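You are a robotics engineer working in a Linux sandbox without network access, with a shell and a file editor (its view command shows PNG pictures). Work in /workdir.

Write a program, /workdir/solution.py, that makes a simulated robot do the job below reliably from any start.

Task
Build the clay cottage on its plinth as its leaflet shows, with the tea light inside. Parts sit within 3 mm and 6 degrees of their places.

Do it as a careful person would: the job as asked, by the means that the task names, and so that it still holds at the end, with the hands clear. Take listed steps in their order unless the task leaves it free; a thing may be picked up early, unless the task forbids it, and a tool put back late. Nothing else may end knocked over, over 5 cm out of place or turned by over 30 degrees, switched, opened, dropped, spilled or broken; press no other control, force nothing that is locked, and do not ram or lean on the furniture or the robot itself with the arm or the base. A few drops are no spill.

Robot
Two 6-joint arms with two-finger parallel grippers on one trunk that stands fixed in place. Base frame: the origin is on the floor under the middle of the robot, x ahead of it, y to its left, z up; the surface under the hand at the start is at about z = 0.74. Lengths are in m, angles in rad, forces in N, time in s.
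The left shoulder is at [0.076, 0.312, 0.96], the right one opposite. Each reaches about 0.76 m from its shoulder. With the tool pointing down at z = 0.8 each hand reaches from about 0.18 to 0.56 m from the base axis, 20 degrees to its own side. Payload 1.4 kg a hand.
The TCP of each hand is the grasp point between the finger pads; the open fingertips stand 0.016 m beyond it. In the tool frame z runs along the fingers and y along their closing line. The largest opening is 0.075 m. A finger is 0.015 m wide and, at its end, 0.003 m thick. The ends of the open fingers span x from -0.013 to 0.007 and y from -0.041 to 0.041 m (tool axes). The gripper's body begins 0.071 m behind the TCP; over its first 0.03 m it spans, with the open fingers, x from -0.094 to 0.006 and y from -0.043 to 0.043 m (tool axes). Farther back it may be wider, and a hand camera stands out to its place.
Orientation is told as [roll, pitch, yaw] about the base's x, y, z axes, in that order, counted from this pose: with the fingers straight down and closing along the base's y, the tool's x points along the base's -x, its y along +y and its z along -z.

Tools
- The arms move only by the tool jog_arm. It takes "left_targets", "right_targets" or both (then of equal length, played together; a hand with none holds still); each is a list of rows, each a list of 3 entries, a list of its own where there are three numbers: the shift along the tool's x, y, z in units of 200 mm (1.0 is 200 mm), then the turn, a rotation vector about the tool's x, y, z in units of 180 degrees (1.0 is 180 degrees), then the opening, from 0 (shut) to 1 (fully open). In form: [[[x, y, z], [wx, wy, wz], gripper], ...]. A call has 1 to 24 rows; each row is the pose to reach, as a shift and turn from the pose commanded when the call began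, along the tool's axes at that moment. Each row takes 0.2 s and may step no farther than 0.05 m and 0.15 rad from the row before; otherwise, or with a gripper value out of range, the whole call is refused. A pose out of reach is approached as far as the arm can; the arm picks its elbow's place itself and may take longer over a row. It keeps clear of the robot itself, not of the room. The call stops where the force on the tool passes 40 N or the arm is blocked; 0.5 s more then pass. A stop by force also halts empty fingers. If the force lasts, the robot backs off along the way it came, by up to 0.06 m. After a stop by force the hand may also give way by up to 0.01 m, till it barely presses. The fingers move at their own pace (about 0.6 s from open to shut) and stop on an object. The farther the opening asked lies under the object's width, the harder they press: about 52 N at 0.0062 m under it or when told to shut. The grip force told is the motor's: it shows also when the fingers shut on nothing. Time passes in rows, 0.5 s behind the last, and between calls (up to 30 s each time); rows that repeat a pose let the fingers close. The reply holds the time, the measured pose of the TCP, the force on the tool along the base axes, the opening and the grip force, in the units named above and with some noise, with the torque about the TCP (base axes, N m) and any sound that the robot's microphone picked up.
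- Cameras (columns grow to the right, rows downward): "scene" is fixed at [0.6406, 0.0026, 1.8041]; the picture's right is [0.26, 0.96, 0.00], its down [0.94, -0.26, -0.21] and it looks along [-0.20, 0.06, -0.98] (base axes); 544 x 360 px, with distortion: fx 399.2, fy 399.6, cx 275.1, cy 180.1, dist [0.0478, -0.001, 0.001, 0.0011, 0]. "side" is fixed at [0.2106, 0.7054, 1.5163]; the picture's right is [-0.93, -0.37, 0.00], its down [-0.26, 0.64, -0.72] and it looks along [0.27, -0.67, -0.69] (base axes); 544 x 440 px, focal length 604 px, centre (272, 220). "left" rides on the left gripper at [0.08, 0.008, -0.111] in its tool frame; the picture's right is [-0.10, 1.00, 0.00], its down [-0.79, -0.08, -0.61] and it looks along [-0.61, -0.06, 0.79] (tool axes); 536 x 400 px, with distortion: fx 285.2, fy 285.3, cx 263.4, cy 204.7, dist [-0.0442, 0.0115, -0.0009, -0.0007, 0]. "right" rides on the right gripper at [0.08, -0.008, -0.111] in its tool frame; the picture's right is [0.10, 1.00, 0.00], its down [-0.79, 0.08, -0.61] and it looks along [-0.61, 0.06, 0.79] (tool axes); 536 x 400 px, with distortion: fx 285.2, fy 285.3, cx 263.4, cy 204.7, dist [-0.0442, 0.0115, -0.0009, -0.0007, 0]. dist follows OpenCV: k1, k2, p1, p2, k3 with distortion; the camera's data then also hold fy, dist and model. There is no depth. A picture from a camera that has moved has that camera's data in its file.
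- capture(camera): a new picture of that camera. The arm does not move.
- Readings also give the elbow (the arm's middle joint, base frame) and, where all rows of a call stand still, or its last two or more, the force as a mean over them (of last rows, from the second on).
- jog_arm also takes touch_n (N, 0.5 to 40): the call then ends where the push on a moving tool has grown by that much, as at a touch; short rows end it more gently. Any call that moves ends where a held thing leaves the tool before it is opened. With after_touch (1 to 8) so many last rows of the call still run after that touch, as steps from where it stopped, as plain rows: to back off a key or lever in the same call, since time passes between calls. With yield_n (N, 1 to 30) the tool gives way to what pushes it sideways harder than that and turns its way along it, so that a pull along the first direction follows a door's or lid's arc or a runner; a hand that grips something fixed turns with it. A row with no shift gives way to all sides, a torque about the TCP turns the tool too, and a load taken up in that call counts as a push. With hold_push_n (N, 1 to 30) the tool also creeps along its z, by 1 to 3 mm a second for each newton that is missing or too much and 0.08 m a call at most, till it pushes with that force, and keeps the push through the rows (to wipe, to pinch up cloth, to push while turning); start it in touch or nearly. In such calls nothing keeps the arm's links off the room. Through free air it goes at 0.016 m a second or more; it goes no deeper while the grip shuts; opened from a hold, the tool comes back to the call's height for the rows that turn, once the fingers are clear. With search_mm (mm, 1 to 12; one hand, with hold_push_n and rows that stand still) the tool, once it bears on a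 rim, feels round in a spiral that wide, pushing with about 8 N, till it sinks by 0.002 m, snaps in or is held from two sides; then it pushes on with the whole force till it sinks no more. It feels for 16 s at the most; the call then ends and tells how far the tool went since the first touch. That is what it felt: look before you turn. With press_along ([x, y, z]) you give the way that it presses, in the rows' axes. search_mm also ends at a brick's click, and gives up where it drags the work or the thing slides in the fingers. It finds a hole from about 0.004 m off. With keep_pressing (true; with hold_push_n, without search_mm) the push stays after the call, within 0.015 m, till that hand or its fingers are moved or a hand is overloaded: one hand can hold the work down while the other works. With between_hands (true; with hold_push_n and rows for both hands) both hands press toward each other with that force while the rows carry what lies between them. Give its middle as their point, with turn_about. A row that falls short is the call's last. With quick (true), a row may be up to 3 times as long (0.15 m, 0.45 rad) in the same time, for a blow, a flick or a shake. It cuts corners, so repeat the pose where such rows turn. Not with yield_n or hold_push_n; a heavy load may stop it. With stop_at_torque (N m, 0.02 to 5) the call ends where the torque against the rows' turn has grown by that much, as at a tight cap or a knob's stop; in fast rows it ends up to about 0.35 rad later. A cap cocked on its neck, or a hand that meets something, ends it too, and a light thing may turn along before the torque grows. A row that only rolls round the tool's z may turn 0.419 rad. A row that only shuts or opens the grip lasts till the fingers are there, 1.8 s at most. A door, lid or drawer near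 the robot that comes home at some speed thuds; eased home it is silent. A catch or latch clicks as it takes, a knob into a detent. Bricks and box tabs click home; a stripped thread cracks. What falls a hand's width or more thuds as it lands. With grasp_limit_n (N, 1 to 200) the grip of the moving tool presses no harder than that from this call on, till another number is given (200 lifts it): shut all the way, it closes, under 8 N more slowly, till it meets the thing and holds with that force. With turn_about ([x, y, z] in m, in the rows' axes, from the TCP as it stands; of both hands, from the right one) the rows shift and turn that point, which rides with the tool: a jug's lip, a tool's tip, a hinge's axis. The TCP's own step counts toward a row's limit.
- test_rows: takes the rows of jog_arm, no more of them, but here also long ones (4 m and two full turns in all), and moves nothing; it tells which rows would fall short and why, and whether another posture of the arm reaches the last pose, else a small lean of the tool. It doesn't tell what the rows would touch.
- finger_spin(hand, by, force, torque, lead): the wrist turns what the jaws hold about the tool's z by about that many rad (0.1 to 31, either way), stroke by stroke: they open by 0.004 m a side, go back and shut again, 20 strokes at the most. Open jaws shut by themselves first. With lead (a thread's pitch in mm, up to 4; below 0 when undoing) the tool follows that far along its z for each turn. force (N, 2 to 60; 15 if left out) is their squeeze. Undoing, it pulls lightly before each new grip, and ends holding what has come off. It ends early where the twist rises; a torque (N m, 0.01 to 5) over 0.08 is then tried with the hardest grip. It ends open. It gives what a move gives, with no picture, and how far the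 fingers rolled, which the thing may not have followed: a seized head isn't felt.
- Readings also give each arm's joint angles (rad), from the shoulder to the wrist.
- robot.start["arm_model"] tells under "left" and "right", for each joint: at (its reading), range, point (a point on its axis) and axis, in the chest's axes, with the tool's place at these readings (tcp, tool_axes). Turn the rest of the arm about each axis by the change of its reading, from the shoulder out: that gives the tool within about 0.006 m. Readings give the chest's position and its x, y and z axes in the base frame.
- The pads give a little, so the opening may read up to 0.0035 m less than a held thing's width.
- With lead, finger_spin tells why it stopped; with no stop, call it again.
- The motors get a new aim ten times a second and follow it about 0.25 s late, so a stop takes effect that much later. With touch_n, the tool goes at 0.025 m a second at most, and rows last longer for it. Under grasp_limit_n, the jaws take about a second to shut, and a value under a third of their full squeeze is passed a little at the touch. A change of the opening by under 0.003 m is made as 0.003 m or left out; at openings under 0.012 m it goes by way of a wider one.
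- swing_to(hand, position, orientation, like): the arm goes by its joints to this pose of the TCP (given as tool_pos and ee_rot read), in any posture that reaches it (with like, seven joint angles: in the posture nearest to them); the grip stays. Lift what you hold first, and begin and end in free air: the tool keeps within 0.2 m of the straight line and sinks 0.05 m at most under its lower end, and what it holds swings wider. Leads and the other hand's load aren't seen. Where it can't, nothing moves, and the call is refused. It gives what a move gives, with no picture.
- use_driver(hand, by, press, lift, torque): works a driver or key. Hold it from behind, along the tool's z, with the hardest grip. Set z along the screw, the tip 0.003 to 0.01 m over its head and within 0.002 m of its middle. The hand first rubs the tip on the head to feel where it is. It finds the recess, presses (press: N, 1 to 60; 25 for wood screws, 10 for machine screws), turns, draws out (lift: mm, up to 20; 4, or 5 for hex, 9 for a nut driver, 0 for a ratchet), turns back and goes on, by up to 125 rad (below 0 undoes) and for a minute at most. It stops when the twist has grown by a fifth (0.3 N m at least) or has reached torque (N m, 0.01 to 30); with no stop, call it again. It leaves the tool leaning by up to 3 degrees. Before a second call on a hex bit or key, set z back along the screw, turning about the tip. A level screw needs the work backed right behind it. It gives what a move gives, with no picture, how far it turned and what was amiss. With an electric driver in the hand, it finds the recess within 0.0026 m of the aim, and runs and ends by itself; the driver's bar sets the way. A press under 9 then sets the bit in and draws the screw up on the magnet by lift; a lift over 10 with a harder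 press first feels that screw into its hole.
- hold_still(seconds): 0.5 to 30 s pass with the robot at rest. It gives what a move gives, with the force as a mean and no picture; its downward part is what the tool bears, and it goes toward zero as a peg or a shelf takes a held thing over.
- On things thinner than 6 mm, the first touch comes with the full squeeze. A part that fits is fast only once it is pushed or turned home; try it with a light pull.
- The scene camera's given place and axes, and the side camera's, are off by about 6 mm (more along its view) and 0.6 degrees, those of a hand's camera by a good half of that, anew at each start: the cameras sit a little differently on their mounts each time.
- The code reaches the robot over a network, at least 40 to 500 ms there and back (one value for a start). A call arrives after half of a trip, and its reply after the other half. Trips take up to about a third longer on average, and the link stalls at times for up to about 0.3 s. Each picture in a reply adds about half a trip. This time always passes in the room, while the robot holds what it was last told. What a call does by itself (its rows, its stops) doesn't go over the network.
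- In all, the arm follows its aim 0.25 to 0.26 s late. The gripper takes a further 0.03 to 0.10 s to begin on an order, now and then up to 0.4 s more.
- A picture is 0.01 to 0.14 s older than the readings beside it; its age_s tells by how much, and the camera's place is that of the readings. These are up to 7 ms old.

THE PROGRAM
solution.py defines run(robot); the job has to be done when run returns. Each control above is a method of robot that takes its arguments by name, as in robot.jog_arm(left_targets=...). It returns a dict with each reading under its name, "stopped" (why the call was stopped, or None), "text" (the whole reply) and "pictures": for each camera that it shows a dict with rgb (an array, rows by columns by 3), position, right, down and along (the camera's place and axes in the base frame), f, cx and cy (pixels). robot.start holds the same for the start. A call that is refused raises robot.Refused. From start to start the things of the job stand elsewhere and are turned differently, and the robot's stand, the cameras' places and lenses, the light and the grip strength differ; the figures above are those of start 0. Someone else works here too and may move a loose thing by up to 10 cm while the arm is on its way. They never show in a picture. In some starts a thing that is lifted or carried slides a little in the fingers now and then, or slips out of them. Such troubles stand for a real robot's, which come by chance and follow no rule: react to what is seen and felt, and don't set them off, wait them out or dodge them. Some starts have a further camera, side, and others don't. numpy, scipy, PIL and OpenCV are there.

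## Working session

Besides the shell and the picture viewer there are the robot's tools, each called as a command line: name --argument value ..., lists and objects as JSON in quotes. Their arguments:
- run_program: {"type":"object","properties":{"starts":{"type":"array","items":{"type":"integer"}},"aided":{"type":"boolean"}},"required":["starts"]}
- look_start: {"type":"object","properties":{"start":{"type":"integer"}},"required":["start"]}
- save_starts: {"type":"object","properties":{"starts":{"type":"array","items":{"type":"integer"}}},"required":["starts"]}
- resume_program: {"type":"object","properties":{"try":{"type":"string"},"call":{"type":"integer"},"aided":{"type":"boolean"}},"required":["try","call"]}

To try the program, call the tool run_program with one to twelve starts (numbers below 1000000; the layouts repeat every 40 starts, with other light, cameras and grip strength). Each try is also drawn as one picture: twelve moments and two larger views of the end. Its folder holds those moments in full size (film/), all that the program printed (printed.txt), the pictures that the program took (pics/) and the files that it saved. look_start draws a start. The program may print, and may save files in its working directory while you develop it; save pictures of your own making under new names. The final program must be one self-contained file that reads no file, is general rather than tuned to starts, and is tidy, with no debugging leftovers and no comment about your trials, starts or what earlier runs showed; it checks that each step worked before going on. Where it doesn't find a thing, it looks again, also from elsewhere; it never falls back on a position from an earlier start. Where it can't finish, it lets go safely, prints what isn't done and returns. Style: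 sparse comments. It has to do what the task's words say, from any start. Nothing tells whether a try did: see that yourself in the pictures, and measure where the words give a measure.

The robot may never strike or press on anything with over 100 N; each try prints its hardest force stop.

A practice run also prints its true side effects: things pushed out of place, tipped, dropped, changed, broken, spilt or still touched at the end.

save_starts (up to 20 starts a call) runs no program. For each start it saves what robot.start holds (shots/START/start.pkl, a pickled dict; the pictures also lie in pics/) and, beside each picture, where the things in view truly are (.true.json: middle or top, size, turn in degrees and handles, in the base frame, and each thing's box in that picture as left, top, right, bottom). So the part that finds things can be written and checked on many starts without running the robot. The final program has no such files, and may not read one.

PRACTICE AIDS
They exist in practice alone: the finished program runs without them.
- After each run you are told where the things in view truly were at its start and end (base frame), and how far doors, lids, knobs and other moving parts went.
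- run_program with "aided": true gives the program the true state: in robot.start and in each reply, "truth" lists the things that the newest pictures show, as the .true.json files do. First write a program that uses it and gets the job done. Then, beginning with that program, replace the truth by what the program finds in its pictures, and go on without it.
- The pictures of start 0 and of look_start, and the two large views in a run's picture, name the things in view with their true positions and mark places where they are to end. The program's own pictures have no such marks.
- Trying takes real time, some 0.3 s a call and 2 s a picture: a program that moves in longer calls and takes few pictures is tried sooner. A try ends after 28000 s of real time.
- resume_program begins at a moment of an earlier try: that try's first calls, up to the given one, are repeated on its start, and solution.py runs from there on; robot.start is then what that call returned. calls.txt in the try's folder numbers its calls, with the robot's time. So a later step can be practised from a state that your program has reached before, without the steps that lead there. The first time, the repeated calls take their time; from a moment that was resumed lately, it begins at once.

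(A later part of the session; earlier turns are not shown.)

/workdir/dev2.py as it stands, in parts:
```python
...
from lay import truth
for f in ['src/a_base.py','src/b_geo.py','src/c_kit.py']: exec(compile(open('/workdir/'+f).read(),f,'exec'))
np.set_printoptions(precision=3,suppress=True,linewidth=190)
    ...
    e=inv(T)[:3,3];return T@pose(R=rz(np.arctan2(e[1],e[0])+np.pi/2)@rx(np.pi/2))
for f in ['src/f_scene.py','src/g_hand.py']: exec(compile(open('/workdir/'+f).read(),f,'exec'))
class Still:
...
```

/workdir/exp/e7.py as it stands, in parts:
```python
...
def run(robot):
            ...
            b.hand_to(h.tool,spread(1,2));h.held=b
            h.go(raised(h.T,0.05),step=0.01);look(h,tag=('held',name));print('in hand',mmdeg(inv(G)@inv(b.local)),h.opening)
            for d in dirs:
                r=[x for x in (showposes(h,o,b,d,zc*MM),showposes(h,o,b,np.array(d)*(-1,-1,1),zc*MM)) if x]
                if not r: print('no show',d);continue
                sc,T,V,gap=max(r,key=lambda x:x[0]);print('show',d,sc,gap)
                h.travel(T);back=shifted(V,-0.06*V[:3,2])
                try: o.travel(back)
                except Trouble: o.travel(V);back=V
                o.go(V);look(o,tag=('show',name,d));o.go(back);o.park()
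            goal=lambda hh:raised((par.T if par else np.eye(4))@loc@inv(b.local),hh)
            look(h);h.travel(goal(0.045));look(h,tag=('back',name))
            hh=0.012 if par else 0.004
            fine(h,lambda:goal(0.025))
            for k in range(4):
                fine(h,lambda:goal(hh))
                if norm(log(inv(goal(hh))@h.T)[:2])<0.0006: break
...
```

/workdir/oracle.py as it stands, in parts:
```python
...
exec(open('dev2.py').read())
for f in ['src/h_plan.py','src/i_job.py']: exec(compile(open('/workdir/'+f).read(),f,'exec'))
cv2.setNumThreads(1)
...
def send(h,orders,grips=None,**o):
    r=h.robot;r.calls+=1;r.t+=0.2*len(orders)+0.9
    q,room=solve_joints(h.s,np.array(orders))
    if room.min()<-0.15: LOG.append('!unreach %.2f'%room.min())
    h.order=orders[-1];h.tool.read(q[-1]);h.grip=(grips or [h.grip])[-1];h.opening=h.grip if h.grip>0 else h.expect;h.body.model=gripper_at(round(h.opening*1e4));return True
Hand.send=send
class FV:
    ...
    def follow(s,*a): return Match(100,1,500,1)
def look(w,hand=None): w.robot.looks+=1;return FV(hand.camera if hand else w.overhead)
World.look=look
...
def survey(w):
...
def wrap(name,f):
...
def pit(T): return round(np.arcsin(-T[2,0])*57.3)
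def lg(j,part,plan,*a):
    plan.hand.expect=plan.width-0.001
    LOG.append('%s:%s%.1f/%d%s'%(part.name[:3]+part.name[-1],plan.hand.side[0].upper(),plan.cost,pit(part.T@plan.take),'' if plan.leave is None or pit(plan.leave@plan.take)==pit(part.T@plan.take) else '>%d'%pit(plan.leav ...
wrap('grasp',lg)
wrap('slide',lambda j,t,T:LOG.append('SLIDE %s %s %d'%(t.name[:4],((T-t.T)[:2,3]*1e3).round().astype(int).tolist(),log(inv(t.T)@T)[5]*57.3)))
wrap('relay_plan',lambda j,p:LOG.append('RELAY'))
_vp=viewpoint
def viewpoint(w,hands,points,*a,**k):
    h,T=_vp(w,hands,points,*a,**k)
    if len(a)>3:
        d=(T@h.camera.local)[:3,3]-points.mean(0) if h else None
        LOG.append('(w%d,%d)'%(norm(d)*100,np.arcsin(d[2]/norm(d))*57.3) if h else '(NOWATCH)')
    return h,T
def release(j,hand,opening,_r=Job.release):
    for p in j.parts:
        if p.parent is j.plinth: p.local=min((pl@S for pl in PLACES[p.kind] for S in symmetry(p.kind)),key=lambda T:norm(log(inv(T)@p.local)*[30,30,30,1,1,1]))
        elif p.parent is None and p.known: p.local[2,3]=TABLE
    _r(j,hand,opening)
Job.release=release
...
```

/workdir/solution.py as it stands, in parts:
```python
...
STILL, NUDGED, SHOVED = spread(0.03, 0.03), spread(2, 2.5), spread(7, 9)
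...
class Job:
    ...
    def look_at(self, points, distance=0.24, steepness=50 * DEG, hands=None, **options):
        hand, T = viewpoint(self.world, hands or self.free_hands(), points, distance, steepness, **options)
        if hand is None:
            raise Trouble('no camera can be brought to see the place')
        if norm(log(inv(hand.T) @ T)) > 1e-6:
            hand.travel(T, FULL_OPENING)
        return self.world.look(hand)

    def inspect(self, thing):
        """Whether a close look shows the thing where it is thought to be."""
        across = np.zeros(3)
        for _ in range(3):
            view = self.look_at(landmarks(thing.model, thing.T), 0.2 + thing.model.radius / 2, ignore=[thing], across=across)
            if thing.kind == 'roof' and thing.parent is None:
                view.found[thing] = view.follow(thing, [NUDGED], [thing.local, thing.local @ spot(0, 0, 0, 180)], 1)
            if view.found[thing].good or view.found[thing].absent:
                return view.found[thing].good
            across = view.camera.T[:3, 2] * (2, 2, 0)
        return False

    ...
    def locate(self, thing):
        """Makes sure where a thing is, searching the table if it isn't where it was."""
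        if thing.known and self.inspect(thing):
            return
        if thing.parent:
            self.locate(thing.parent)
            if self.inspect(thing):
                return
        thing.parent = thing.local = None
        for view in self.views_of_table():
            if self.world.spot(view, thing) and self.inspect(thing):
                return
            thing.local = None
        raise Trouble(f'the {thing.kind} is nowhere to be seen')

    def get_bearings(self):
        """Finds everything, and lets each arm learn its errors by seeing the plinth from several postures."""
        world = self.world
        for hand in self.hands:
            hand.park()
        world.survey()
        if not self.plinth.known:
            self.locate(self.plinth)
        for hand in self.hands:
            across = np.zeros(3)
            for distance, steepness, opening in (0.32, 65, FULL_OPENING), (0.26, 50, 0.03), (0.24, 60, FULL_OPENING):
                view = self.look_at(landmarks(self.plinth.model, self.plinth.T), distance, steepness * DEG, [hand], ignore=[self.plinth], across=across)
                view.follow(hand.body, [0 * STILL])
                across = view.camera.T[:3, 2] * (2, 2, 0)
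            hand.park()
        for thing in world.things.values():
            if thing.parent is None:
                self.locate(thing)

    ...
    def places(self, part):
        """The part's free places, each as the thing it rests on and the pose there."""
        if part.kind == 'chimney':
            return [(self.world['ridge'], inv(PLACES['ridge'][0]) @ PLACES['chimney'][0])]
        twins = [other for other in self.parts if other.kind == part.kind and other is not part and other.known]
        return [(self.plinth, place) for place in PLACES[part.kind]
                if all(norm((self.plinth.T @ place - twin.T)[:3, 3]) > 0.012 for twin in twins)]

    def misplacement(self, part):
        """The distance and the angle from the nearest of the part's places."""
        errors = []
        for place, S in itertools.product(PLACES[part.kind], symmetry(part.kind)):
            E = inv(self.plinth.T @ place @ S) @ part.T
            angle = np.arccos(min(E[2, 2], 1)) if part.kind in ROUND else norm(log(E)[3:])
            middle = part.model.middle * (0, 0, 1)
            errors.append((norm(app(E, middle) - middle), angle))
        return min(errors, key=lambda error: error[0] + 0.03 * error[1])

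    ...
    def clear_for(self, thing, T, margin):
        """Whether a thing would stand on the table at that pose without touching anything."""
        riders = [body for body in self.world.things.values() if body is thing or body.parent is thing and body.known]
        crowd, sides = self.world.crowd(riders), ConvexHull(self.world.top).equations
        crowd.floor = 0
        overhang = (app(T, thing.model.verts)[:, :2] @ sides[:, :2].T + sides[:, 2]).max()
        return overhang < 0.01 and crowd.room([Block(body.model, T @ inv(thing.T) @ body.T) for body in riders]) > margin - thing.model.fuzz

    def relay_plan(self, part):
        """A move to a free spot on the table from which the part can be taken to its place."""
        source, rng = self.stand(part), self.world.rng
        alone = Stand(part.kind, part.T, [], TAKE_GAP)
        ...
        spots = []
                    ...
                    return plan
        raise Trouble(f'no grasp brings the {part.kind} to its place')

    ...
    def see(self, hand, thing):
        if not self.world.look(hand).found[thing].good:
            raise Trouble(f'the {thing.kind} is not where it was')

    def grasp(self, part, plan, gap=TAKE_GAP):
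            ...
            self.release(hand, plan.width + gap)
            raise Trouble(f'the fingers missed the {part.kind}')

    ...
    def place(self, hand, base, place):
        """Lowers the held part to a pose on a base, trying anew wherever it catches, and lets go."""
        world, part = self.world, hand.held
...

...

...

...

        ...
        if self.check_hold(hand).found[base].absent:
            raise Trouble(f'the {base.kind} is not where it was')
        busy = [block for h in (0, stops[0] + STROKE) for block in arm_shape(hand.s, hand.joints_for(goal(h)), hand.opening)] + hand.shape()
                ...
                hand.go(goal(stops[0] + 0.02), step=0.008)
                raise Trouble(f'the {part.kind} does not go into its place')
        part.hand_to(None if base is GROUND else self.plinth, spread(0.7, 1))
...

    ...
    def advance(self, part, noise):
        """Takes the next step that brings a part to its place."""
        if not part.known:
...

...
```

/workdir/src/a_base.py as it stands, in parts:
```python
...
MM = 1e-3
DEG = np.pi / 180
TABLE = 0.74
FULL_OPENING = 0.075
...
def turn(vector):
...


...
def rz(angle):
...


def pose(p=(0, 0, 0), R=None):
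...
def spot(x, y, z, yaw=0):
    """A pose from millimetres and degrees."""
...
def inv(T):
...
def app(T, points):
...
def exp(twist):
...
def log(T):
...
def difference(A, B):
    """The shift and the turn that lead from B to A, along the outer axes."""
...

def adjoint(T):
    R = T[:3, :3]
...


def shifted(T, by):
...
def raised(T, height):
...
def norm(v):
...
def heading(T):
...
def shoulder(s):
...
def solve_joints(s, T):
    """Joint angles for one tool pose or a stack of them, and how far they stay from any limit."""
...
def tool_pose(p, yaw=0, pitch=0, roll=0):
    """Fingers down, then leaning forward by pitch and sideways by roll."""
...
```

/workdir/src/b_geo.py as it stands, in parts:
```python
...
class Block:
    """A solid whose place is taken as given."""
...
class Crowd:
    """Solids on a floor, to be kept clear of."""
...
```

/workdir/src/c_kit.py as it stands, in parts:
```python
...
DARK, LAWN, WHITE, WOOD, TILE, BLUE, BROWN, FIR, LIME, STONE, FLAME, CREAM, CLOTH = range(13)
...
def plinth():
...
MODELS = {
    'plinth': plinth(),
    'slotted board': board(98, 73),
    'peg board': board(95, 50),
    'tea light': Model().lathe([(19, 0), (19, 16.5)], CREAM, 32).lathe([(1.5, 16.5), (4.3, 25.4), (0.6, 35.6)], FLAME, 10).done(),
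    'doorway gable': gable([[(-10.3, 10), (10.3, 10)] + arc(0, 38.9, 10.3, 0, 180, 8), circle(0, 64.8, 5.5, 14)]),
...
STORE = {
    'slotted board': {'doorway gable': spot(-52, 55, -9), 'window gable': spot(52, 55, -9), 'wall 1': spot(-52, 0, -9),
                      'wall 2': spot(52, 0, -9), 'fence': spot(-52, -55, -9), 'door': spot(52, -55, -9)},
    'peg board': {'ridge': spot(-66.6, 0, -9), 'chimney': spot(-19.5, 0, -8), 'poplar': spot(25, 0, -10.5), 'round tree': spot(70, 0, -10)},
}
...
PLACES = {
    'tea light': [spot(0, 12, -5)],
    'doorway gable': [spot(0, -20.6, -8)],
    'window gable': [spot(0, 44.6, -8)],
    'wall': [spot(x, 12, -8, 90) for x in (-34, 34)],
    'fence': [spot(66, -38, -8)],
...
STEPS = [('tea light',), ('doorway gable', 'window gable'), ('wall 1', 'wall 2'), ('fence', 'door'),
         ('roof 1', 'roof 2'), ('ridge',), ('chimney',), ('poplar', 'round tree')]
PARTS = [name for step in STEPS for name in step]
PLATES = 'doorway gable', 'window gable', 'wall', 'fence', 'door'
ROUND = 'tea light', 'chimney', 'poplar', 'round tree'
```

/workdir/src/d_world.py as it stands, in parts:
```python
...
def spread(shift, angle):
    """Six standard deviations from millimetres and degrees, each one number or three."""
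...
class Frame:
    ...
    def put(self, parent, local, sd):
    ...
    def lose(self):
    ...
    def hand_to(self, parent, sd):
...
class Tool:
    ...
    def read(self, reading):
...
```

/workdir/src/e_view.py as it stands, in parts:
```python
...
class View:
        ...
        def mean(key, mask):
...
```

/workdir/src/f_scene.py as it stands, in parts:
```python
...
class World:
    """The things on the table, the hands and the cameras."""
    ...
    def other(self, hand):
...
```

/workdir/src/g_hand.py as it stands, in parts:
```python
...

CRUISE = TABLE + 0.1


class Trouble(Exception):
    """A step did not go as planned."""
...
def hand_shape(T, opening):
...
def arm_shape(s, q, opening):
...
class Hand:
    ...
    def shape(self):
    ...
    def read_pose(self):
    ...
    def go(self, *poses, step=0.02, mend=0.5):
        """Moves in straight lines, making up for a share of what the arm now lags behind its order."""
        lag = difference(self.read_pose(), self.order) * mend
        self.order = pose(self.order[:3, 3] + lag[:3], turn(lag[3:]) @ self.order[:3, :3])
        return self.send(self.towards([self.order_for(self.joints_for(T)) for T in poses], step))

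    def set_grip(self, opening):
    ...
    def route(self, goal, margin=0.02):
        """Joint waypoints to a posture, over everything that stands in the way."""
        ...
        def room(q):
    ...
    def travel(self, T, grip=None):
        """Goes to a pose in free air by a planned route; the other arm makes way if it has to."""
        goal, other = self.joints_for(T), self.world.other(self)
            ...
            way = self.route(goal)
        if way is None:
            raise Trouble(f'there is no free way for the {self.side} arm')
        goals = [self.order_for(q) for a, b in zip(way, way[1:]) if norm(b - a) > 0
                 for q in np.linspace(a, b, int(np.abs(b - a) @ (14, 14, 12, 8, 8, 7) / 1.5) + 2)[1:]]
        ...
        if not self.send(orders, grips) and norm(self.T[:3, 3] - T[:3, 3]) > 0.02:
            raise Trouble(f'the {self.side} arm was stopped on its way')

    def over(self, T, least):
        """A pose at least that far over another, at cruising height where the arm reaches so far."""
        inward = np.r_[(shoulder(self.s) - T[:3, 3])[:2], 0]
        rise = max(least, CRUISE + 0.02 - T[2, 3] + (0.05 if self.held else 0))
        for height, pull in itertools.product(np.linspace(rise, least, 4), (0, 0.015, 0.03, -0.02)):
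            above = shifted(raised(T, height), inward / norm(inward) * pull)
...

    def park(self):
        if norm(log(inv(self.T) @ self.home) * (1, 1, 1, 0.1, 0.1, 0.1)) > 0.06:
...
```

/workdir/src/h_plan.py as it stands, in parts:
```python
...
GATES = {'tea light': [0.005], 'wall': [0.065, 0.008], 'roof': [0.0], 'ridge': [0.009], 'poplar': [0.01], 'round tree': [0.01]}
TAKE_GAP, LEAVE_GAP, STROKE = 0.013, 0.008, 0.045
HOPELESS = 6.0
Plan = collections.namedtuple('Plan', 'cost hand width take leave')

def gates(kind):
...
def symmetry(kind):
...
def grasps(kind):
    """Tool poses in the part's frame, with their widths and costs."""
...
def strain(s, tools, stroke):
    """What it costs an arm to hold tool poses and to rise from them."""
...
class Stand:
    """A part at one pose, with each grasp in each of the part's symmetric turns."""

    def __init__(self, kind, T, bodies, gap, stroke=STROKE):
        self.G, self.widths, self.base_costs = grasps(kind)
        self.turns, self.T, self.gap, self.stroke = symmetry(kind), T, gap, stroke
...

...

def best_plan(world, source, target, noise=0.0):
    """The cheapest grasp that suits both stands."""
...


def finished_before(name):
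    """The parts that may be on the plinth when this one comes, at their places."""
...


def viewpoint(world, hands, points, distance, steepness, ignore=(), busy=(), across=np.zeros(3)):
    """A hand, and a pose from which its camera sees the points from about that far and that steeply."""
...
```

```bash
cd /workdir && python3 - <<'E'
def sub(p,a,b,n=1):
    s=open(p).read();assert s.count(a)>=1,(p,a);open(p,'w').write(s.replace(a,b) if n==0 else s.replace(a,b,n))
sub('src/a_base.py','''def adjoint(T):''','''def moved(T, by):
    return pose(T[:3, 3] + by[:3], turn(by[3:]) @ T[:3, :3])


def adjoint(T):''')
sub('src/g_hand.py','''        lag = difference(self.read_pose(), self.order) * mend
        self.order = pose(self.order[:3, 3] + lag[:3], turn(lag[3:]) @ self.order[:3, :3])
''','''        self.order = moved(self.order, difference(self.read_pose(), self.order) * mend)
''')
sub('src/g_hand.py','CRUISE = TABLE + 0.1\n','CRUISE, STROKE = TABLE + 0.1, 0.045\nLEVEL = np.array([1, 1, 0, 0, 0, 1])\n')
sub('src/g_hand.py','''    def park(self):''','''    def withdraw(self):
        """Rises straight out from between things, then on to cruising height."""
        ups = [raised(self.T, height) for height in (0, 0.015, 0.03, STROKE)]
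        ups = [T for T in ups if solve_joints(self.s, T)[1] > -0.05] or ups[:1]
        self.go(ups[-1], step=0.012, mend=0)
        self.go(self.over(self.T, 0), mend=0)

    def park(self):''')
sub('src/h_plan.py','TAKE_GAP, LEAVE_GAP, STROKE = 0.013, 0.008, 0.045\nHOPELESS = 6.0','TAKE_GAP, LEAVE_GAP = 0.013, 0.008\nAWKWARD, HOPELESS = 4.0, 6.5')
sub('src/h_plan.py',"'cost hand width take leave')","'cost hand width take base leave')")
sub('src/h_plan.py','''    def __init__(self, kind, T, bodies, gap, stroke=STROKE):
        self.G, self.widths, self.base_costs = grasps(kind)''','''    def __init__(self, kind, T, bodies, gap, stroke=STROKE, holds=None):
        self.G, self.widths, self.base_costs = holds or grasps(kind)''')
s=open('src/h_plan.py').read()
a=s.index('def best_plan');b=s.index('def finished_before')
s=s[:a]+'''def best_plan(world, takes, target, base, noise=0.0):
    """The cheapest grasp, given what each costs where the part is, that also suits a target on a base."""
    leaves = target.costs()
    total = takes.min(2) + leaves.min(2) + target.base_costs + world.rng.uniform(0, noise, takes.shape[:2])
    h, g = np.unravel_index(total.argmin(), total.shape)
    first, second = target.turns[takes[h, g].argmin()], target.turns[leaves[h, g].argmin()]
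    return Plan(total[h, g], world.hands[h], target.widths[g], first @ target.G[g], base, inv(base.T) @ target.T @ second @ inv(first))


'''+s[b:]
open('src/h_plan.py','w').write(s)
E
cat > src/i_job.py <<'E'


# ---------------------------------------------------------------- the job

HOVER, PECKS, TRIES = 0.003, 10, 9
GROUND = Block(None, np.eye(4))


def landmarks(model, T, below=np.inf):
    points = model.points[model.points[:, 2] < below]
    return app(T, points[::1 + len(points) // 16])


class Job:
    def __init__(self, robot):
        self.world = World(robot)
        self.hands, self.plinth = self.world.hands, self.world.plinth
        self.parts = [self.world[name] for name in PARTS]
        self.dragged = collections.defaultdict(lambda: np.zeros(6))

    def holder(self, part):
        return next((hand for hand in self.hands if hand.held is part), None)

    def riders(self, thing):
        return [part for part in self.parts if part.parent is thing]

    # ------------------------------------------------------------ finding

    def free_hands(self):
        return [hand for hand in self.hands if not hand.held]

    def look_at(self, points, focus, distance=0.24, steepness=50 * DEG, hands=None, **options):
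        for _ in range(3):
            hand, T = viewpoint(self.world, hands or self.free_hands(), points, distance, steepness, **options)
            if hand and (norm(log(inv(hand.T) @ T)) < 1e-6 or hand.travel(T, FULL_OPENING)):
                return self.world.look(hand, focus)
            distance *= 1.15
        raise Trouble('no camera can be brought to see the place')

    def inspect(self, thing):
        """Whether a close look shows the thing where it is thought to be."""
        across = np.zeros(3)
        for _ in range(3):
            view = self.look_at(landmarks(thing.model, thing.T), [thing, thing.parent], 0.2 + thing.model.radius / 2, ignore=[thing], across=across)
            if thing.kind == 'roof' and thing.parent is None:
                view.found[thing] = view.follow(thing, [(NUDGED,), (NUDGED, spot(0, 0, 0, 180))], 1, 0)
            if view.found[thing].good or view.found[thing].absent:
                return view.found[thing].good
            across = view.camera.T[:3, 2] * (2, 2, 0)
        return False

    def views_of_table(self):
        for hand in self.free_hands():
            hand.park()
        yield self.world.look()
        for x, y in itertools.product((0.38, 0.56), (0, 0.22, -0.22)):
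            yield self.look_at(np.array([[x, y, TABLE + 0.03]]), [], 0.34, 65 * DEG)

    def locate(self, thing):
        """Makes sure where a thing is, searching the table if it isn't where it was."""
        if thing.known and self.inspect(thing):
            return
        if thing.parent:
            self.locate(thing.parent)
            if self.inspect(thing):
                return
        thing.lose()
        for view in self.views_of_table():
            if self.world.spot(view, thing) and self.inspect(thing):
                return
            thing.local = None
        raise Trouble(f'the {thing.kind} is nowhere to be seen')

    def get_bearings(self):
        """Finds everything, and lets each arm learn its errors by seeing the plinth from several postures."""
        world = self.world
        for hand in self.hands:
            hand.park()
        world.survey()
        if not self.plinth.known:
            self.locate(self.plinth)
        for hand in self.hands:
            across = np.zeros(3)
            for distance, steepness in (0.32, 65), (0.26, 50), (0.24, 60):
                points = landmarks(self.plinth.model, self.plinth.T)
                view = self.look_at(points, [self.plinth], distance, steepness * DEG, [hand], ignore=[self.plinth], across=across)
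                view.follow(hand.body, [(0 * STILL,)])
                across = view.camera.T[:3, 2] * (2, 2, 0)
            hand.park()
        for thing in world.things.values():
            if thing.parent is None and thing is not self.plinth:
                self.locate(thing)

    # ------------------------------------------------------------ planning

    def places(self, part):
        """The part's free places, each as the thing it rests on and the pose there."""
        if part.kind == 'chimney':
            return [(self.world['ridge'], inv(PLACES['ridge'][0]) @ PLACES['chimney'][0])]
        twins = [other for other in self.parts if other.kind == part.kind and other is not part and other.known]
        return [(self.plinth, place) for place in PLACES[part.kind]
                if all(norm((self.plinth.T @ place - twin.T)[:3, 3]) > 0.012 for twin in twins)]

    def misplacement(self, part):
        """The distance and the angle from the nearest of the part's places."""
        errors = []
        for place, S in itertools.product(PLACES[part.kind], symmetry(part.kind)):
            E = inv(place @ S) @ part.local
            angle = np.arccos(min(E[2, 2], 1)) if part.kind in ROUND else norm(log(E)[3:])
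            middle = part.model.middle * (0, 0, 1)
            errors.append((norm(app(E, middle) - middle), angle))
        return min(errors, key=lambda error: error[0] + 0.03 * error[1])

    def seated(self, part):
        return part.parent is self.plinth and np.all(np.less(self.misplacement(part), (2.6 * MM, 4.5 * DEG)))

    def stand(self, part, T=None, gap=TAKE_GAP, stroke=STROKE):
        """A part in the hand has only the grasp that it is in."""
        hand, bodies = self.holder(part), [body for body in self.world.bodies() if body is not part]
        holds = hand and (inv(part.local)[None], np.array([hand.width]), np.zeros(1))
        return Stand(part.kind, part.T if T is None else T, bodies, gap, stroke, holds)

    def takes(self, part):
        if self.holder(part):
            return np.array([[[0 if hand.held is part else np.inf]] for hand in self.hands])
        return self.stand(part).costs()

    def direct_plan(self, part, noise=0.0):
        takes, stroke = self.takes(part), max(STROKE, gates(part.kind)[0] + 0.012)
        plans = [best_plan(self.world, takes, self.stand(part, base.T @ place, LEAVE_GAP, stroke), base, noise) for base, place in self.places(part)]
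        return min(plans, key=lambda plan: plan.cost)

    def clear_for(self, thing, T, margin):
        """Whether a thing would stand on the table at that pose without touching anything."""
        group = [thing, *self.riders(thing)]
        crowd, sides = self.world.crowd(group), ConvexHull(self.world.top).equations
        crowd.floor = 0
        overhang = (app(T, thing.model.verts)[:, :2] @ sides[:, :2].T + sides[:, 2]).max()
        return overhang < 0.01 and crowd.room([Block(body.model, T @ inv(thing.T) @ body.T) for body in group]) > margin - thing.model.fuzz

    def relay_plan(self, part):
        """A move to a free spot on the table, best one from which the part can be taken to its place."""
        bodies = [body for body in self.world.bodies() if body is not part]
        leaves = np.min([Stand(part.kind, base.T @ place, bodies, LEAVE_GAP).costs().min(2) for base, place in self.places(part)], 0)
        leaves += grasps(part.kind)[2]
        rest = pose((0, 0, TABLE - part.model.verts[:, 2].min()))
        takes, first = self.takes(part), self.stand(part, rest)
        first, second = Stand(part.kind, rest, [], TAKE_GAP, holds=(first.G, first.widths, first.base_costs)), Stand(part.kind, rest, [], TAKE_GAP)
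        spots = []
        for x, y, yaw in self.world.rng.uniform((0.24, -0.34, -np.pi), (0.58, 0.34, np.pi), (400, 3)):
            move = pose((x, y, 0), rz(yaw))
            onward = min((second.costs(move).min(2) + leaves).min(), 2 * HOPELESS)
            spots.append(((takes.min(2) + first.costs(move).min(2) + first.base_costs).min() + onward + norm(part.T[:2, 3] - (x, y)), move @ rest))
        best = np.inf, None
        for cost, T in sorted(spots, key=lambda pair: pair[0]):
            if cost < best[0] and self.clear_for(part, T, 0.03):
                plan = best_plan(self.world, takes, self.stand(part, T), GROUND)
                cost = plan.cost + min((Stand(part.kind, T, bodies, TAKE_GAP).costs().min(2) + leaves).min(), 2 * HOPELESS)
                best = min(best, (cost, plan), key=lambda pair: pair[0])
        if best[0] > 2 * HOPELESS and not (best[1] and self.holder(part)):
            raise Trouble(f'no grasp brings the {part.kind} to its place')
        return best[1]

    def effort(self, part):
        """How hard the part is to bring to its place, as a function of how its board or the plinth is moved."""
        source = self.stand(part)
        bodies = [self.plinth] + [Block(MODELS[kind], self.plinth.T @ place) for kind, place in finished_before(part.name)]
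        target = Stand(part.kind, self.plinth.T @ PLACES[part.kind][part.name.endswith('2')], bodies, LEAVE_GAP, max(STROKE, gates(part.kind)[0] + 0.012))
        takes, leaves = source.costs().min(2), target.costs().min(2)
        if part.parent is None:
            takes = takes.clip(max=2.5)
        elif np.isinf(takes.min()):
            takes = 1 + source.costs(pose(0.2 * (shoulder(np.sign(part.T[1, 3])) - part.T[:3, 3]) * (1, 1, 0))).min(2)

        def cost(thing, move):
            total = takes + target.costs(move).min(2) if thing is self.plinth else source.costs(move).min(2) + leaves
            return min((total + source.base_costs).min(), 2 * HOPELESS)
        return cost

    def efforts(self, thing):
        """The costs of all parts that are still to come from a board or to the plinth, as a function of its pose."""
        parts = [part for part in self.parts if part.known and not self.seated(part) and not self.holder(part)]
        efforts = [self.effort(part) for part in parts if thing in (self.plinth, part.parent)]
        return lambda T: np.array([0] + [effort(thing, T @ inv(thing.T)) for effort in efforts])

    def bring_near(self, thing):
        """Slides the plinth or a board to where the arms manage its parts better. Returns whether it did."""
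        rng, efforts, is_plinth = self.world.rng, self.efforts(thing), thing is self.plinth
        now = efforts(thing.T)
        if now.max() < AWKWARD:
            return False
        inward = np.r_[(0.36, 0 if is_plinth else 0.3 * np.sign(thing.T[1, 3])) - thing.T[:2, 3], 0, 0, 0, 0]
        options = [(now.sum() + now.max() - 1, np.zeros(6))]
        for k in range(360):
            scatter = rng.normal(0, spread(45, 30 * is_plinth) * LEVEL)
            by = scatter + inward * rng.uniform(0, 0.8) if k < 260 else 0.3 * scatter + min(options, key=lambda pair: pair[0])[1]
            if all(self.clear_for(thing, moved(thing.T, by * share), 0.012 * share) for share in (1, 0.75, 0.5, 0.25)):
                costs = efforts(moved(thing.T, by))
                options.append((costs.sum() + costs.max() + (12 if is_plinth else 25) * norm(by[:3]) + 1.5 * abs(by[5]), by))
        for cost, by in sorted(options, key=lambda pair: pair[0])[:20]:
            if cost < options[0][0] and self.slide(thing, by):
                return True
        return False

    def put_back(self, board):
        """Slides a board back once its parts are in reach from there, at the latest before the last one leaves."""
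        dragged = self.dragged[board]
        if norm(dragged[:3]) > 0.038 or abs(dragged[5]) > 20 * DEG:
            by = -dragged * max(1 - 0.015 / norm(dragged[:3]), 0.5)
            if len(self.riders(board)) == 1 or self.efforts(board)(moved(board.T, by)).max() < AWKWARD:
                return self.clear_for(board, moved(board.T, by), 0.003) and self.slide(board, by)

    # ------------------------------------------------------------ handling

    def see(self, hand, thing):
        if not self.world.look(hand, [thing, thing.parent]).found[thing].good:
            raise Trouble(f'the {thing.kind} is not where it was')

    def approach(self, hand, thing, take, opening):
        """Comes down on a thing by eye, to a pose in its frame."""
        hand.reach(hand.over(thing.T @ take, STROKE), opening)
        self.see(hand, thing)
        for height in STROKE, 0.022:
            hand.go(raised(thing.T @ take, height))
            self.see(hand, thing)

    def grasp(self, part, plan, gap=TAKE_GAP):
        hand = plan.hand
        self.approach(hand, part, plan.take, plan.width + gap)
        for _ in range(3):
            hand.go(part.T @ plan.take, step=0.008)
            self.world.look(hand, [part])
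            if norm(log(inv(part.T @ plan.take) @ hand.T)[:3]) < 0.002:
                break
        hand.set_grip(0)
        if not -0.005 < hand.opening - plan.width < 0.003:
            self.release(hand, plan.width, part)
            raise Trouble(f'the fingers missed the {part.kind}')

    def release(self, hand, width, part):
        """Takes the strain off, opens as wide as there is room for, and leaves upwards."""
        crowd = Crowd([body for body in self.world.bodies() if body is not part and body.model.mats[0] not in (LAWN, WOOD)], 0)
        gaps = [gap for gap in (0.012, 0.016, 0.022) if part is not self.plinth
                and crowd.room([block for h in (0, 0.02) for block in hand_shape(raised(hand.T, h), width + gap)]) > 0.003]
        hand.go(hand.T, mend=0)
        hand.set_grip(width + max(gaps, default=LEAVE_GAP))
        hand.withdraw()

    def slide(self, thing, by):
        """Drags the plinth by its grooves, or a thing by a part that stands in it. Returns whether a grasp allowed it."""
        move, options = moved(thing.T, by) @ inv(thing.T), []
        bare = thing is self.plinth and len(self.riders(thing)) < 2
        for handle in [thing] if bare else [part for part in self.riders(thing) if thing is not self.plinth or part.kind in PLATES]:
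            stand = self.stand(handle, gap=0.006 if bare else TAKE_GAP)
            total = stand.costs() + stand.costs(move) + stand.base_costs[:, None] + (0 if bare else 15 * norm(handle.local[:2, 3]) + (handle.kind in ROUND))
            h, g, k = np.unravel_index(total.argmin(), total.shape)
            options.append((Plan(total[h, g, k], self.hands[h], stand.widths[g], stand.turns[k] @ stand.G[g], None, None), handle, stand.gap))
        if np.isinf(min((plan.cost for plan, _, _ in options), default=np.inf)):
            return False
        plan, handle, gap = min(options, key=lambda option: option[0].cost)
        hand = plan.hand
        self.grasp(handle, plan, gap)
        before, in_hand = thing.T, inv(hand.T) @ thing.T
        aim = goal = raised(moved(before, by) @ inv(in_hand), -0.001)
        try:
            for _ in range(4):
                hand.go(aim, step=0.008, mend=0)
                short = difference(goal, hand.T) * LEVEL
                if norm(short[:3]) < 0.004:
                    break
                aim = moved(aim, short)
        finally:
            now = hand.T @ in_hand
            thing.put(None, pose((*now[:2, 3], before[2, 3]), rz(heading(now))), spread((3, 3, 0.5), (0.1, 0.1, 3)))
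            self.dragged[thing] += difference(thing.T, before) * LEVEL
            self.release(hand, plan.width, handle)
        felt = thing.T
        self.locate(thing)
        self.dragged[thing] += difference(thing.T, felt) * LEVEL
        return True

    def fetch(self, part):
        """Draws a part that lies too far out nearer, with the shut fingertips pressed on its top. Returns whether it could."""
        corners = app(part.T, part.model.verts[part.model.solids[0]])
        points = corners.mean(0) + 0.7 * (corners - corners.mean(0))
        points[:, 2] = corners[:, 2].max()
        others, itself, options = self.world.crowd([part]), Crowd([part]), []
        for hand, point, swerve, pitch, length in itertools.product(self.hands, points, (0, -0.5, 0.5), (52, 42), (0.09, 0.05)):
            azimuth = np.arctan2(*(point - shoulder(hand.s))[1::-1])
            shift = rz(azimuth + swerve) @ (-length, 0, 0)
            way = [tool_pose(point + share * shift, azimuth, (pitch - 15 * share) * DEG) @ spot(-6, 0, -14.3) for share in (0, 0.5, 1)]
            cost = strain(hand.s, way[0], STROKE) + abs(swerve) - 20 * length + 20 * norm(np.cross(point - corners.mean(0), shift / length))
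            if np.isfinite(cost) and itself.room(hand_shape(raised(way[0], 0.003), 0)) > 0.002 and self.clear_for(part, shifted(part.T, shift), 0.012):
                if others.room([block for T in way for block in hand_shape(T, 0)]) > 0.005:
                    options.append((cost, hand, [inv(part.T) @ T for T in way], shift))
        if not options:
            return False
        _, hand, way, shift = min(options, key=lambda option: option[0])
        self.approach(hand, part, way[0], 0)
        hand.go(raised(part.T @ way[0], 0.006))
        hand.go(*[raised(part.T @ T, -0.005) for T in way], step=0.005)
        part.put(None, shifted(part.T, shift), spread((8, 8, 0.5), (0.1, 0.1, 10)))
        hand.withdraw()
        self.locate(part)
        return True

    def station(self, part, plan):
        """Sets the other hand to watch the part's foot where it is to go, clear of the arm that carries it."""
        hand, leave = plan.hand, plan.base.T @ plan.leave
        busy = [block for T in (leave, part.T) for height in (0, STROKE)
                for block in arm_shape(hand.s, solve_joints(hand.s, raised(T @ plan.take, height))[0], plan.width + TAKE_GAP)]
        across = (leave @ plan.take @ hand.camera.local)[:3, 2] * (1.5, 1.5, 0)
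        try:
            view = self.look_at(landmarks(part.model, raised(leave, 0.008), 0.025), [self.plinth, plan.base], 0.24, 30 * DEG,
                                [self.world.other(hand)], ignore=[part], busy=busy, across=across)
        except Trouble:
            return
        if view.found[plan.base].absent:
            raise Trouble(f'the {plan.base.kind} is not where it was')

    def pick(self, part, plan):
        hand = plan.hand
        self.grasp(part, plan)
        offset = log(inv(hand.T) @ part.T @ plan.take) * (1, 0, 1, 0, 1, 0)
        part.put(hand.tool, exp(offset) @ inv(plan.take), spread((1, 0.3, 1), (0.6, 1.5, 0.6)))
        hand.held, hand.width = part, plan.width
        hand.withdraw()
        self.world.look(hand)

    def place(self, part, plan):
        """Lowers the held part to a pose on a base, trying anew wherever it catches, and lets go."""
        world, hand, base = self.world, plan.hand, plan.base
        stops = [0.0] if base is GROUND else gates(part.kind)
        upslope = pose((-0.0025 if part.kind == 'roof' and base is not GROUND else 0, 0, 0))

        def goal(height, aside=upslope):
            return base.T @ plan.leave @ aside @ pose((0, 0, height)) @ inv(part.local)

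        def watch(*focus):
            views = [world.look(h, [self.plinth, *focus]) for h in (world.other(hand), hand)]
            if all(view.found[base].absent for view in views):
                raise Trouble(f'the {base.kind} is not where it was')
            return views

        def height():
            return (inv(base.T @ plan.leave) @ part.T)[2, 3]

        hand.reach(hand.over(goal(stops[0]), 0.02))
        if not any(watch(base)[0].found[thing].good for thing in (base, part)):
            self.station(part, plan)
        hand.go(goal(stops[0] + 0.015))
        watch()
        for stop in stops:
            for peck in range(PECKS):
                aside = upslope @ exp(world.rng.normal(0, spread(0.6, 0.4) * LEVEL) * (peck > 2))
                hand.go(goal(stop + HOVER, aside), step=0.008, mend=0.6 * LEVEL if peck else 0.5)
                watch()
                depth = stop - 0.012 if stop > 0.02 else -0.004
                hand.go(goal(depth, aside), goal(depth, aside @ inv(upslope @ upslope)), step=0.003, mend=0 if peck else 0.5)
                watch()
                if height() < max(stop - 0.005, 0.0025):
                    break
            else:
                hand.go(goal(stops[0] + 0.02), step=0.008, mend=0)
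                raise Trouble(f'the {part.kind} does not go into its place')
        part.hand_to(None if base is GROUND else self.plinth, spread(0.7, 1))
        hand.held = None
        self.release(hand, hand.width, part)
        if not any(view.found[part].good for view in watch(part)):
            self.locate(part)

    # ------------------------------------------------------------ the whole

    def advance(self, part, noise):
        """Takes the next step that brings a part to its place."""
        board = part.parent if part.parent and part.parent.name in STORE else None
        if board and self.put_back(board):
            return
        plan = self.direct_plan(part, noise)
        if board and plan.cost > AWKWARD + noise and self.bring_near(board):
            return
        if plan.cost > HOPELESS + noise:
            if np.isinf(self.takes(part).min()) and self.fetch(part):
                return
            if not self.holder(part) and part.parent and self.bring_near(self.plinth):
                return
            plan = self.relay_plan(part)
        self.station(part, plan)
        if not self.holder(part):
            self.pick(part, plan)
        self.place(part, plan)

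    def next_part(self):
        """A part in the hand, or else the nearest of the first step that isn't finished."""
        for parts in [[hand.held for hand in self.hands if hand.held]] + [[self.world[name] for name in step] for step in STEPS]:
            parts = [part for part in parts if not self.seated(part)]
            if parts:
                return min(parts, key=lambda part: part.T[0, 3] if part.known else 0)

    def recover(self, part):
        for hand in self.hands:
            if self.world.crowd([hand.held]).room(hand_shape(hand.T, hand.opening)) < 0.02:
                hand.withdraw()
        self.locate(self.plinth)
        if not self.holder(part):
            self.locate(part)

    def build(self):
        self.get_bearings()
        self.bring_near(self.plinth)
        tries, troubles = collections.Counter(), collections.Counter()
        troubled = False
        while (part := self.next_part()) and tries[part] < TRIES:
            tries[part] += 1
            try:
                if troubled or not part.known:
                    self.recover(part)
                troubled = False
                if not self.seated(part):
                    self.advance(part, 0.4 * troubles[part])
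            except Trouble as trouble:
                print('Trouble:', trouble)
                troubles[part] += 1
                troubled = True
        for hand in self.hands:
            hand.park()


def run(robot):
    job = Job(robot)
    job.build()
E
python3 - <<'E'
def sub(p,a,b,n=1):
    s=open(p).read();assert s.count(a)>=1,(p,a);open(p,'w').write(s.replace(a,b) if n==0 else s.replace(a,b,n))
p='/workdir/src/g_hand.py'
sub(p,'''        """Goes to a pose in free air by a planned route; the other arm makes way if it has to."""''','''        """Goes to a pose in free air, if there is a way; the other arm makes room if it has to."""''')
sub(p,'''        if way is None:
            raise Trouble(f'there is no free way for the {self.side} arm')
''','''        way = way or self.route(goal, 0.01)
        if way is None:
            return False
''')
sub(p,'''            raise Trouble(f'the {self.side} arm was stopped on its way')
''','''            raise Trouble(f'the {self.side} arm was stopped on its way')
        return True

    def reach(self, T, grip=None):
        if not self.travel(T, grip):
            raise Trouble(f'there is no free way for the {self.side} arm')
''')
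p='/workdir/oracle.py'
sub(p,'def look(w,hand=None):','def look(w,hand=None,focus=()):')
sub(p,"pit(plan.leave@plan.take)==pit(part.T@plan.take) else '>%d'%pit(plan.leave@plan.take)","pit(plan.base.T@plan.leave@plan.take)==pit(part.T@plan.take) else '>%d'%pit(plan.base.T@plan.leave@plan.take)")
sub(p,"lambda j,t,T:LOG.append('SLIDE %s %s %d'%(t.name[:4],((T-t.T)[:2,3]*1e3).round().astype(int).tolist(),log(inv(t.T)@T)[5]*57.3))","lambda j,t,by:LOG.append('SLIDE %s %s %d'%(t.name[:4],(by[:2]*1e3).round().astype(int).tolist(),by[5]*57.3))")
sub(p,"wrap('relay_plan'","wrap('fetch',lambda j,p:LOG.append('FETCH'))\nwrap('relay_plan'")
sub(p,"if len(a)>3:","if 'busy' in k:")
sub(p,"LOG.append('(w%d,%d)'%(norm(d)*100,np.arcsin(d[2]/norm(d))*57.3) if h else '(NOWATCH)')","if not h or norm(d)>0.42: LOG.append('(w%d,%d)'%(norm(d)*100,np.arcsin(d[2]/norm(d))*57.3) if h else '(NOWATCH)')")
sub(p,"def release(j,hand,opening,_r=Job.release):","_print=print\ndef print(*a,**k):\n    if a[0]=='Trouble:': LOG.append('!!'+str(a[1]))\n    else: _print(*a,**k)\ndef release(j,hand,*a,_r=Job.release):")
sub(p,"_r(j,hand,opening)","_r(j,hand,*a)")
sub(p,"else h.expect;","else getattr(h,'expect',0);")
E
(timeout 560 python3 oracle.py '[1,2,3,7,8,9,10]' > /tmp/or1.txt 2>&1 &  timeout 560 python3 oracle.py '[13,17,19,28,32,39,15]' > /tmp/or2.txt 2>&1; wait); cat /tmp/or1.txt /tmp/or2.txt | cut -c1-480
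```

```text
1 OK cpu 46 sim 744 looks 257 calls 279 SLIDE plin [-65, 22] 46 plih:L0.1/15 teat:L0.1/8 SLIDE slot [-22, 0] 0 wal1:L1.1/15 dooe:L0.2/8 wine:L0.2/15 wal1:L2.1/30 wal2:L2.3/30 fene:L0.6/15 door:L0.4/0 roo2:R1.5/15>50 FETCH RELAY roo1:L1.6/23 roo1:L1.3/45>10 ride:R1.2/15 chiy:R0.6/15 roue:R1.0/-15 popr:R0.6/-8
2 OK cpu 35 sim 627 looks 227 calls 233 teat:L0.1/8 dooe:L0.3/15 wine:L0.5/30 wal1:L2.1/30 wal2:L2.2/30 fene:L1.7/45 door:L1.2/-8 roo2:R0.7/8>43 roo1:L1.3/38>3 ride:R1.1/8 chiy:R0.4/8 popr:R0.4/8 roue:R0.5/-8
3 OK cpu 46 sim 714 looks 242 calls 269 SLIDE plin [-25, 26] 2 plih:R1.0/23 teat:L0.2/23 SLIDE slot [-34, 5] 0 wal1:L1.1/15 dooe:L0.4/23 wine:L1.2/45 wal1:L2.1/30 SLIDE plin [-154, -50] 12 dooe:L0.6/23 wal2:L2.2/30 fene:L0.6/15 door:L0.5/0 roo1:R0.6/30>-5 roo2:R2.9/38>30 ride:R1.1/8 chiy:R0.4/8 roue:R0.5/-8 popr:R0.4/8
7 OK cpu 46 sim 717 looks 248 calls 264 teat:L0.1/8 wine:R2.9/60 SLIDE slot [-23, 6] 0 wal2:L0.9/8 dooe:L0.3/8 wal2:L2.2/30 wal1:L2.1/30 door:L1.4/-8 fene:L1.9/45 roo2:R0.6/30>-5 RELAY roo1:L1.5/45 roo1:L0.5/-8>28 ride:R1.1/8 chiy:R0.4/8 popr:R0.3/0 roue:R0.5/-8
8 OK cpu 46 sim 685 looks 237 calls 255 teat:L0.1/8 SLIDE slot [-39, -16] 0 wal1:L1.1/15 wine:L0.5/30 SLIDE slot [25, 10] 0 wal2:L0.9/8 dooe:L1.6/-15 wal2:L2.2/30 wal1:L2.1/30 door:L3.0/53 fene:L0.4/8 roo1:L0.6/-8>28 roo2:R2.6/38>73 ride:L1.5/15 chiy:L0.9/30 roue:R0.5/-8 (NOWATCH) (NOWATCH) (w50,55) popr:L0.9/38
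9 OK cpu 57 sim 745 looks 258 calls 283 SLIDE plin [-128, -1] -21 plih:L0.2/23 teat:L0.1/8 SLIDE slot [-77, 10] 0 door:L1.3/8 wine:L0.2/15 dooe:L0.3/23 SLIDE slot [62, -8] 0 wal2:L1.0/15 wal2:L2.2/30 wal1:L2.1/30 door:L0.5/0 fene:L1.7/45 roo1:R3.2/45>35 RELAY roo2:R2.6/30 roo2:L0.7/38>3 ride:R1.2/15 chiy:R0.5/15 popr:R0.6/15 roue:R0.5/-8
10 OK cpu 67 sim 802 looks 279 calls 310 SLIDE plin [-48, -5] 26 plih:L0.2/23 teat:L0.1/15 SLIDE slot [-41, -8] 0 wal1:L1.1/8 SLIDE slot [26, 5] 0 wal1:L1.1/8 dooe:L1.4/38 wine:L1.5/45 wal1:L2.1/30 wal2:L2.2/30 fene:L1.1/-8 door:L2.3/53 RELAY roo1:R1.8/45 roo1:R0.5/-8>28 RELAY roo2:R2.3/38 roo2:L3.2/45>35 SLIDE peg  [-23, 8] 0 chiy:R1.6/15 (NOWATCH) ride:L1.5/15 chiy:L0.9/30 (w48,33) popr:L2.5/45 roue:R1.0/38
13 UNSEATED cpu 134 sim 474 looks 147 calls 161 SLIDE plin [1, 33] 27 plih:R0.4/30 teat:R0.6/30 (NOWATCH) (w43,23) wine:R1.2/45 dooe:L0.9/38 wal2:L2.2/30 RELAY !!no grasp brings the wall to its place RELAY !!no grasp brings the wall to its place RELAY !!no grasp brings the wall to its place SLIDE plin [-21, -88] -80 wine:R1.2/30 RELAY wal1:L0.1/8 (NOWATCH) wal1:R2.7/30 RELAY !!no grasp brings the door to its place RELAY !!no grasp brings the door to its place RELAY !!no grasp
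17 OK cpu 45 sim 689 looks 237 calls 255 SLIDE plin [-113, -16] -26 plih:L0.1/15 teat:L0.1/8 SLIDE slot [-28, 0] 0 wal1:L1.1/15 dooe:L0.2/15 wine:L0.3/23 wal1:L2.1/30 wal2:L2.2/30 fene:L0.6/15 door:L0.4/0 roo2:R0.6/30>-5 roo1:R1.2/15>-20 ride:R1.1/8 chiy:R0.5/15 roue:R0.5/-8 popr:R0.3/0
19 OK cpu 45 sim 659 looks 232 calls 243 SLIDE plin [-164, -18] -34 plih:L0.4/30 teat:L0.1/8 dooe:L0.4/15 wine:L0.4/23 wal1:L2.1/30 wal2:L2.2/30 fene:L1.9/45 door:L0.4/0 roo2:R2.5/30>24 roo1:R1.8/53>18 ride:R1.1/8 chiy:R0.4/8 roue:R0.5/-8 popr:R0.3/0
28 OK cpu 71 sim 811 looks 276 calls 323 SLIDE plin [-39, -56] -52 plih:R0.2/23 teat:R0.1/8 (NOWATCH) wine:R2.8/60 SLIDE slot [-181, -40] 0 door:L1.3/8 dooe:L0.8/38 wal2:R2.2/30 (NOWATCH) (NOWATCH) (NOWATCH) wal1:R2.1/30 door:R2.5/53 SLIDE slot [167, 37] 0 fene:L1.2/8 SLIDE slot [-132, -25] 0 fene:L1.2/8 SLIDE slot [132, 25] 0 fene:L1.2/8 SLIDE plin [-79, 80] 0 dooe:R0.8/15 fene:L1.0/23 roo2:R0.6/23>-13 FETCH RELAY roo1:R1.6/45 roo1:R2.2/15>12 ride:R1.1/8 chiy:R0.5/15 popr:R0
32 OK cpu 51 sim 612 looks 243 calls 247 teat:L0.1/15 dooe:L0.2/15 wine:L0.8/38 wal1:L2.1/30 wal2:L2.2/30 fene:L0.9/23 door:L2.3/53 roo1:R0.7/8>43 RELAY roo2:R3.6/53 roo2:L0.6/0>35 ride:L1.7/15 chiy:L0.9/30 roue:R0.7/-8 (NOWATCH) popr:L0.9/38
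39 OK cpu 62 sim 703 looks 258 calls 276 SLIDE plin [-19, -6] 0 plih:L0.1/8 teat:L0.1/8 SLIDE slot [-60, -17] 0 wal1:L1.1/8 dooe:L0.2/15 wine:L0.3/23 SLIDE slot [46, 13] 0 wal1:L0.9/8 wal1:L2.1/30 wal2:L2.2/30 fene:L1.8/45 door:L0.4/0 RELAY roo1:R3.6/53 roo1:L0.6/-15>20 roo2:R2.2/53>18 ride:R1.2/15 chiy:R0.5/15 roue:R0.5/-8 popr:R0.5/15
15 OK cpu 39 sim 624 looks 232 calls 242 SLIDE plin [-142, 11] 24 plih:R0.3/23 teat:R1.3/45 dooe:L0.3/15 wine:L0.5/30 wal1:L2.1/30 wal2:L2.2/30 fene:L0.6/15 door:L0.5/0 roo2:R0.7/38>3 roo1:R2.9/38>30 ride:R1.1/8 chiy:R0.4/8 popr:R0.4/8 roue:R0.5/-8
```

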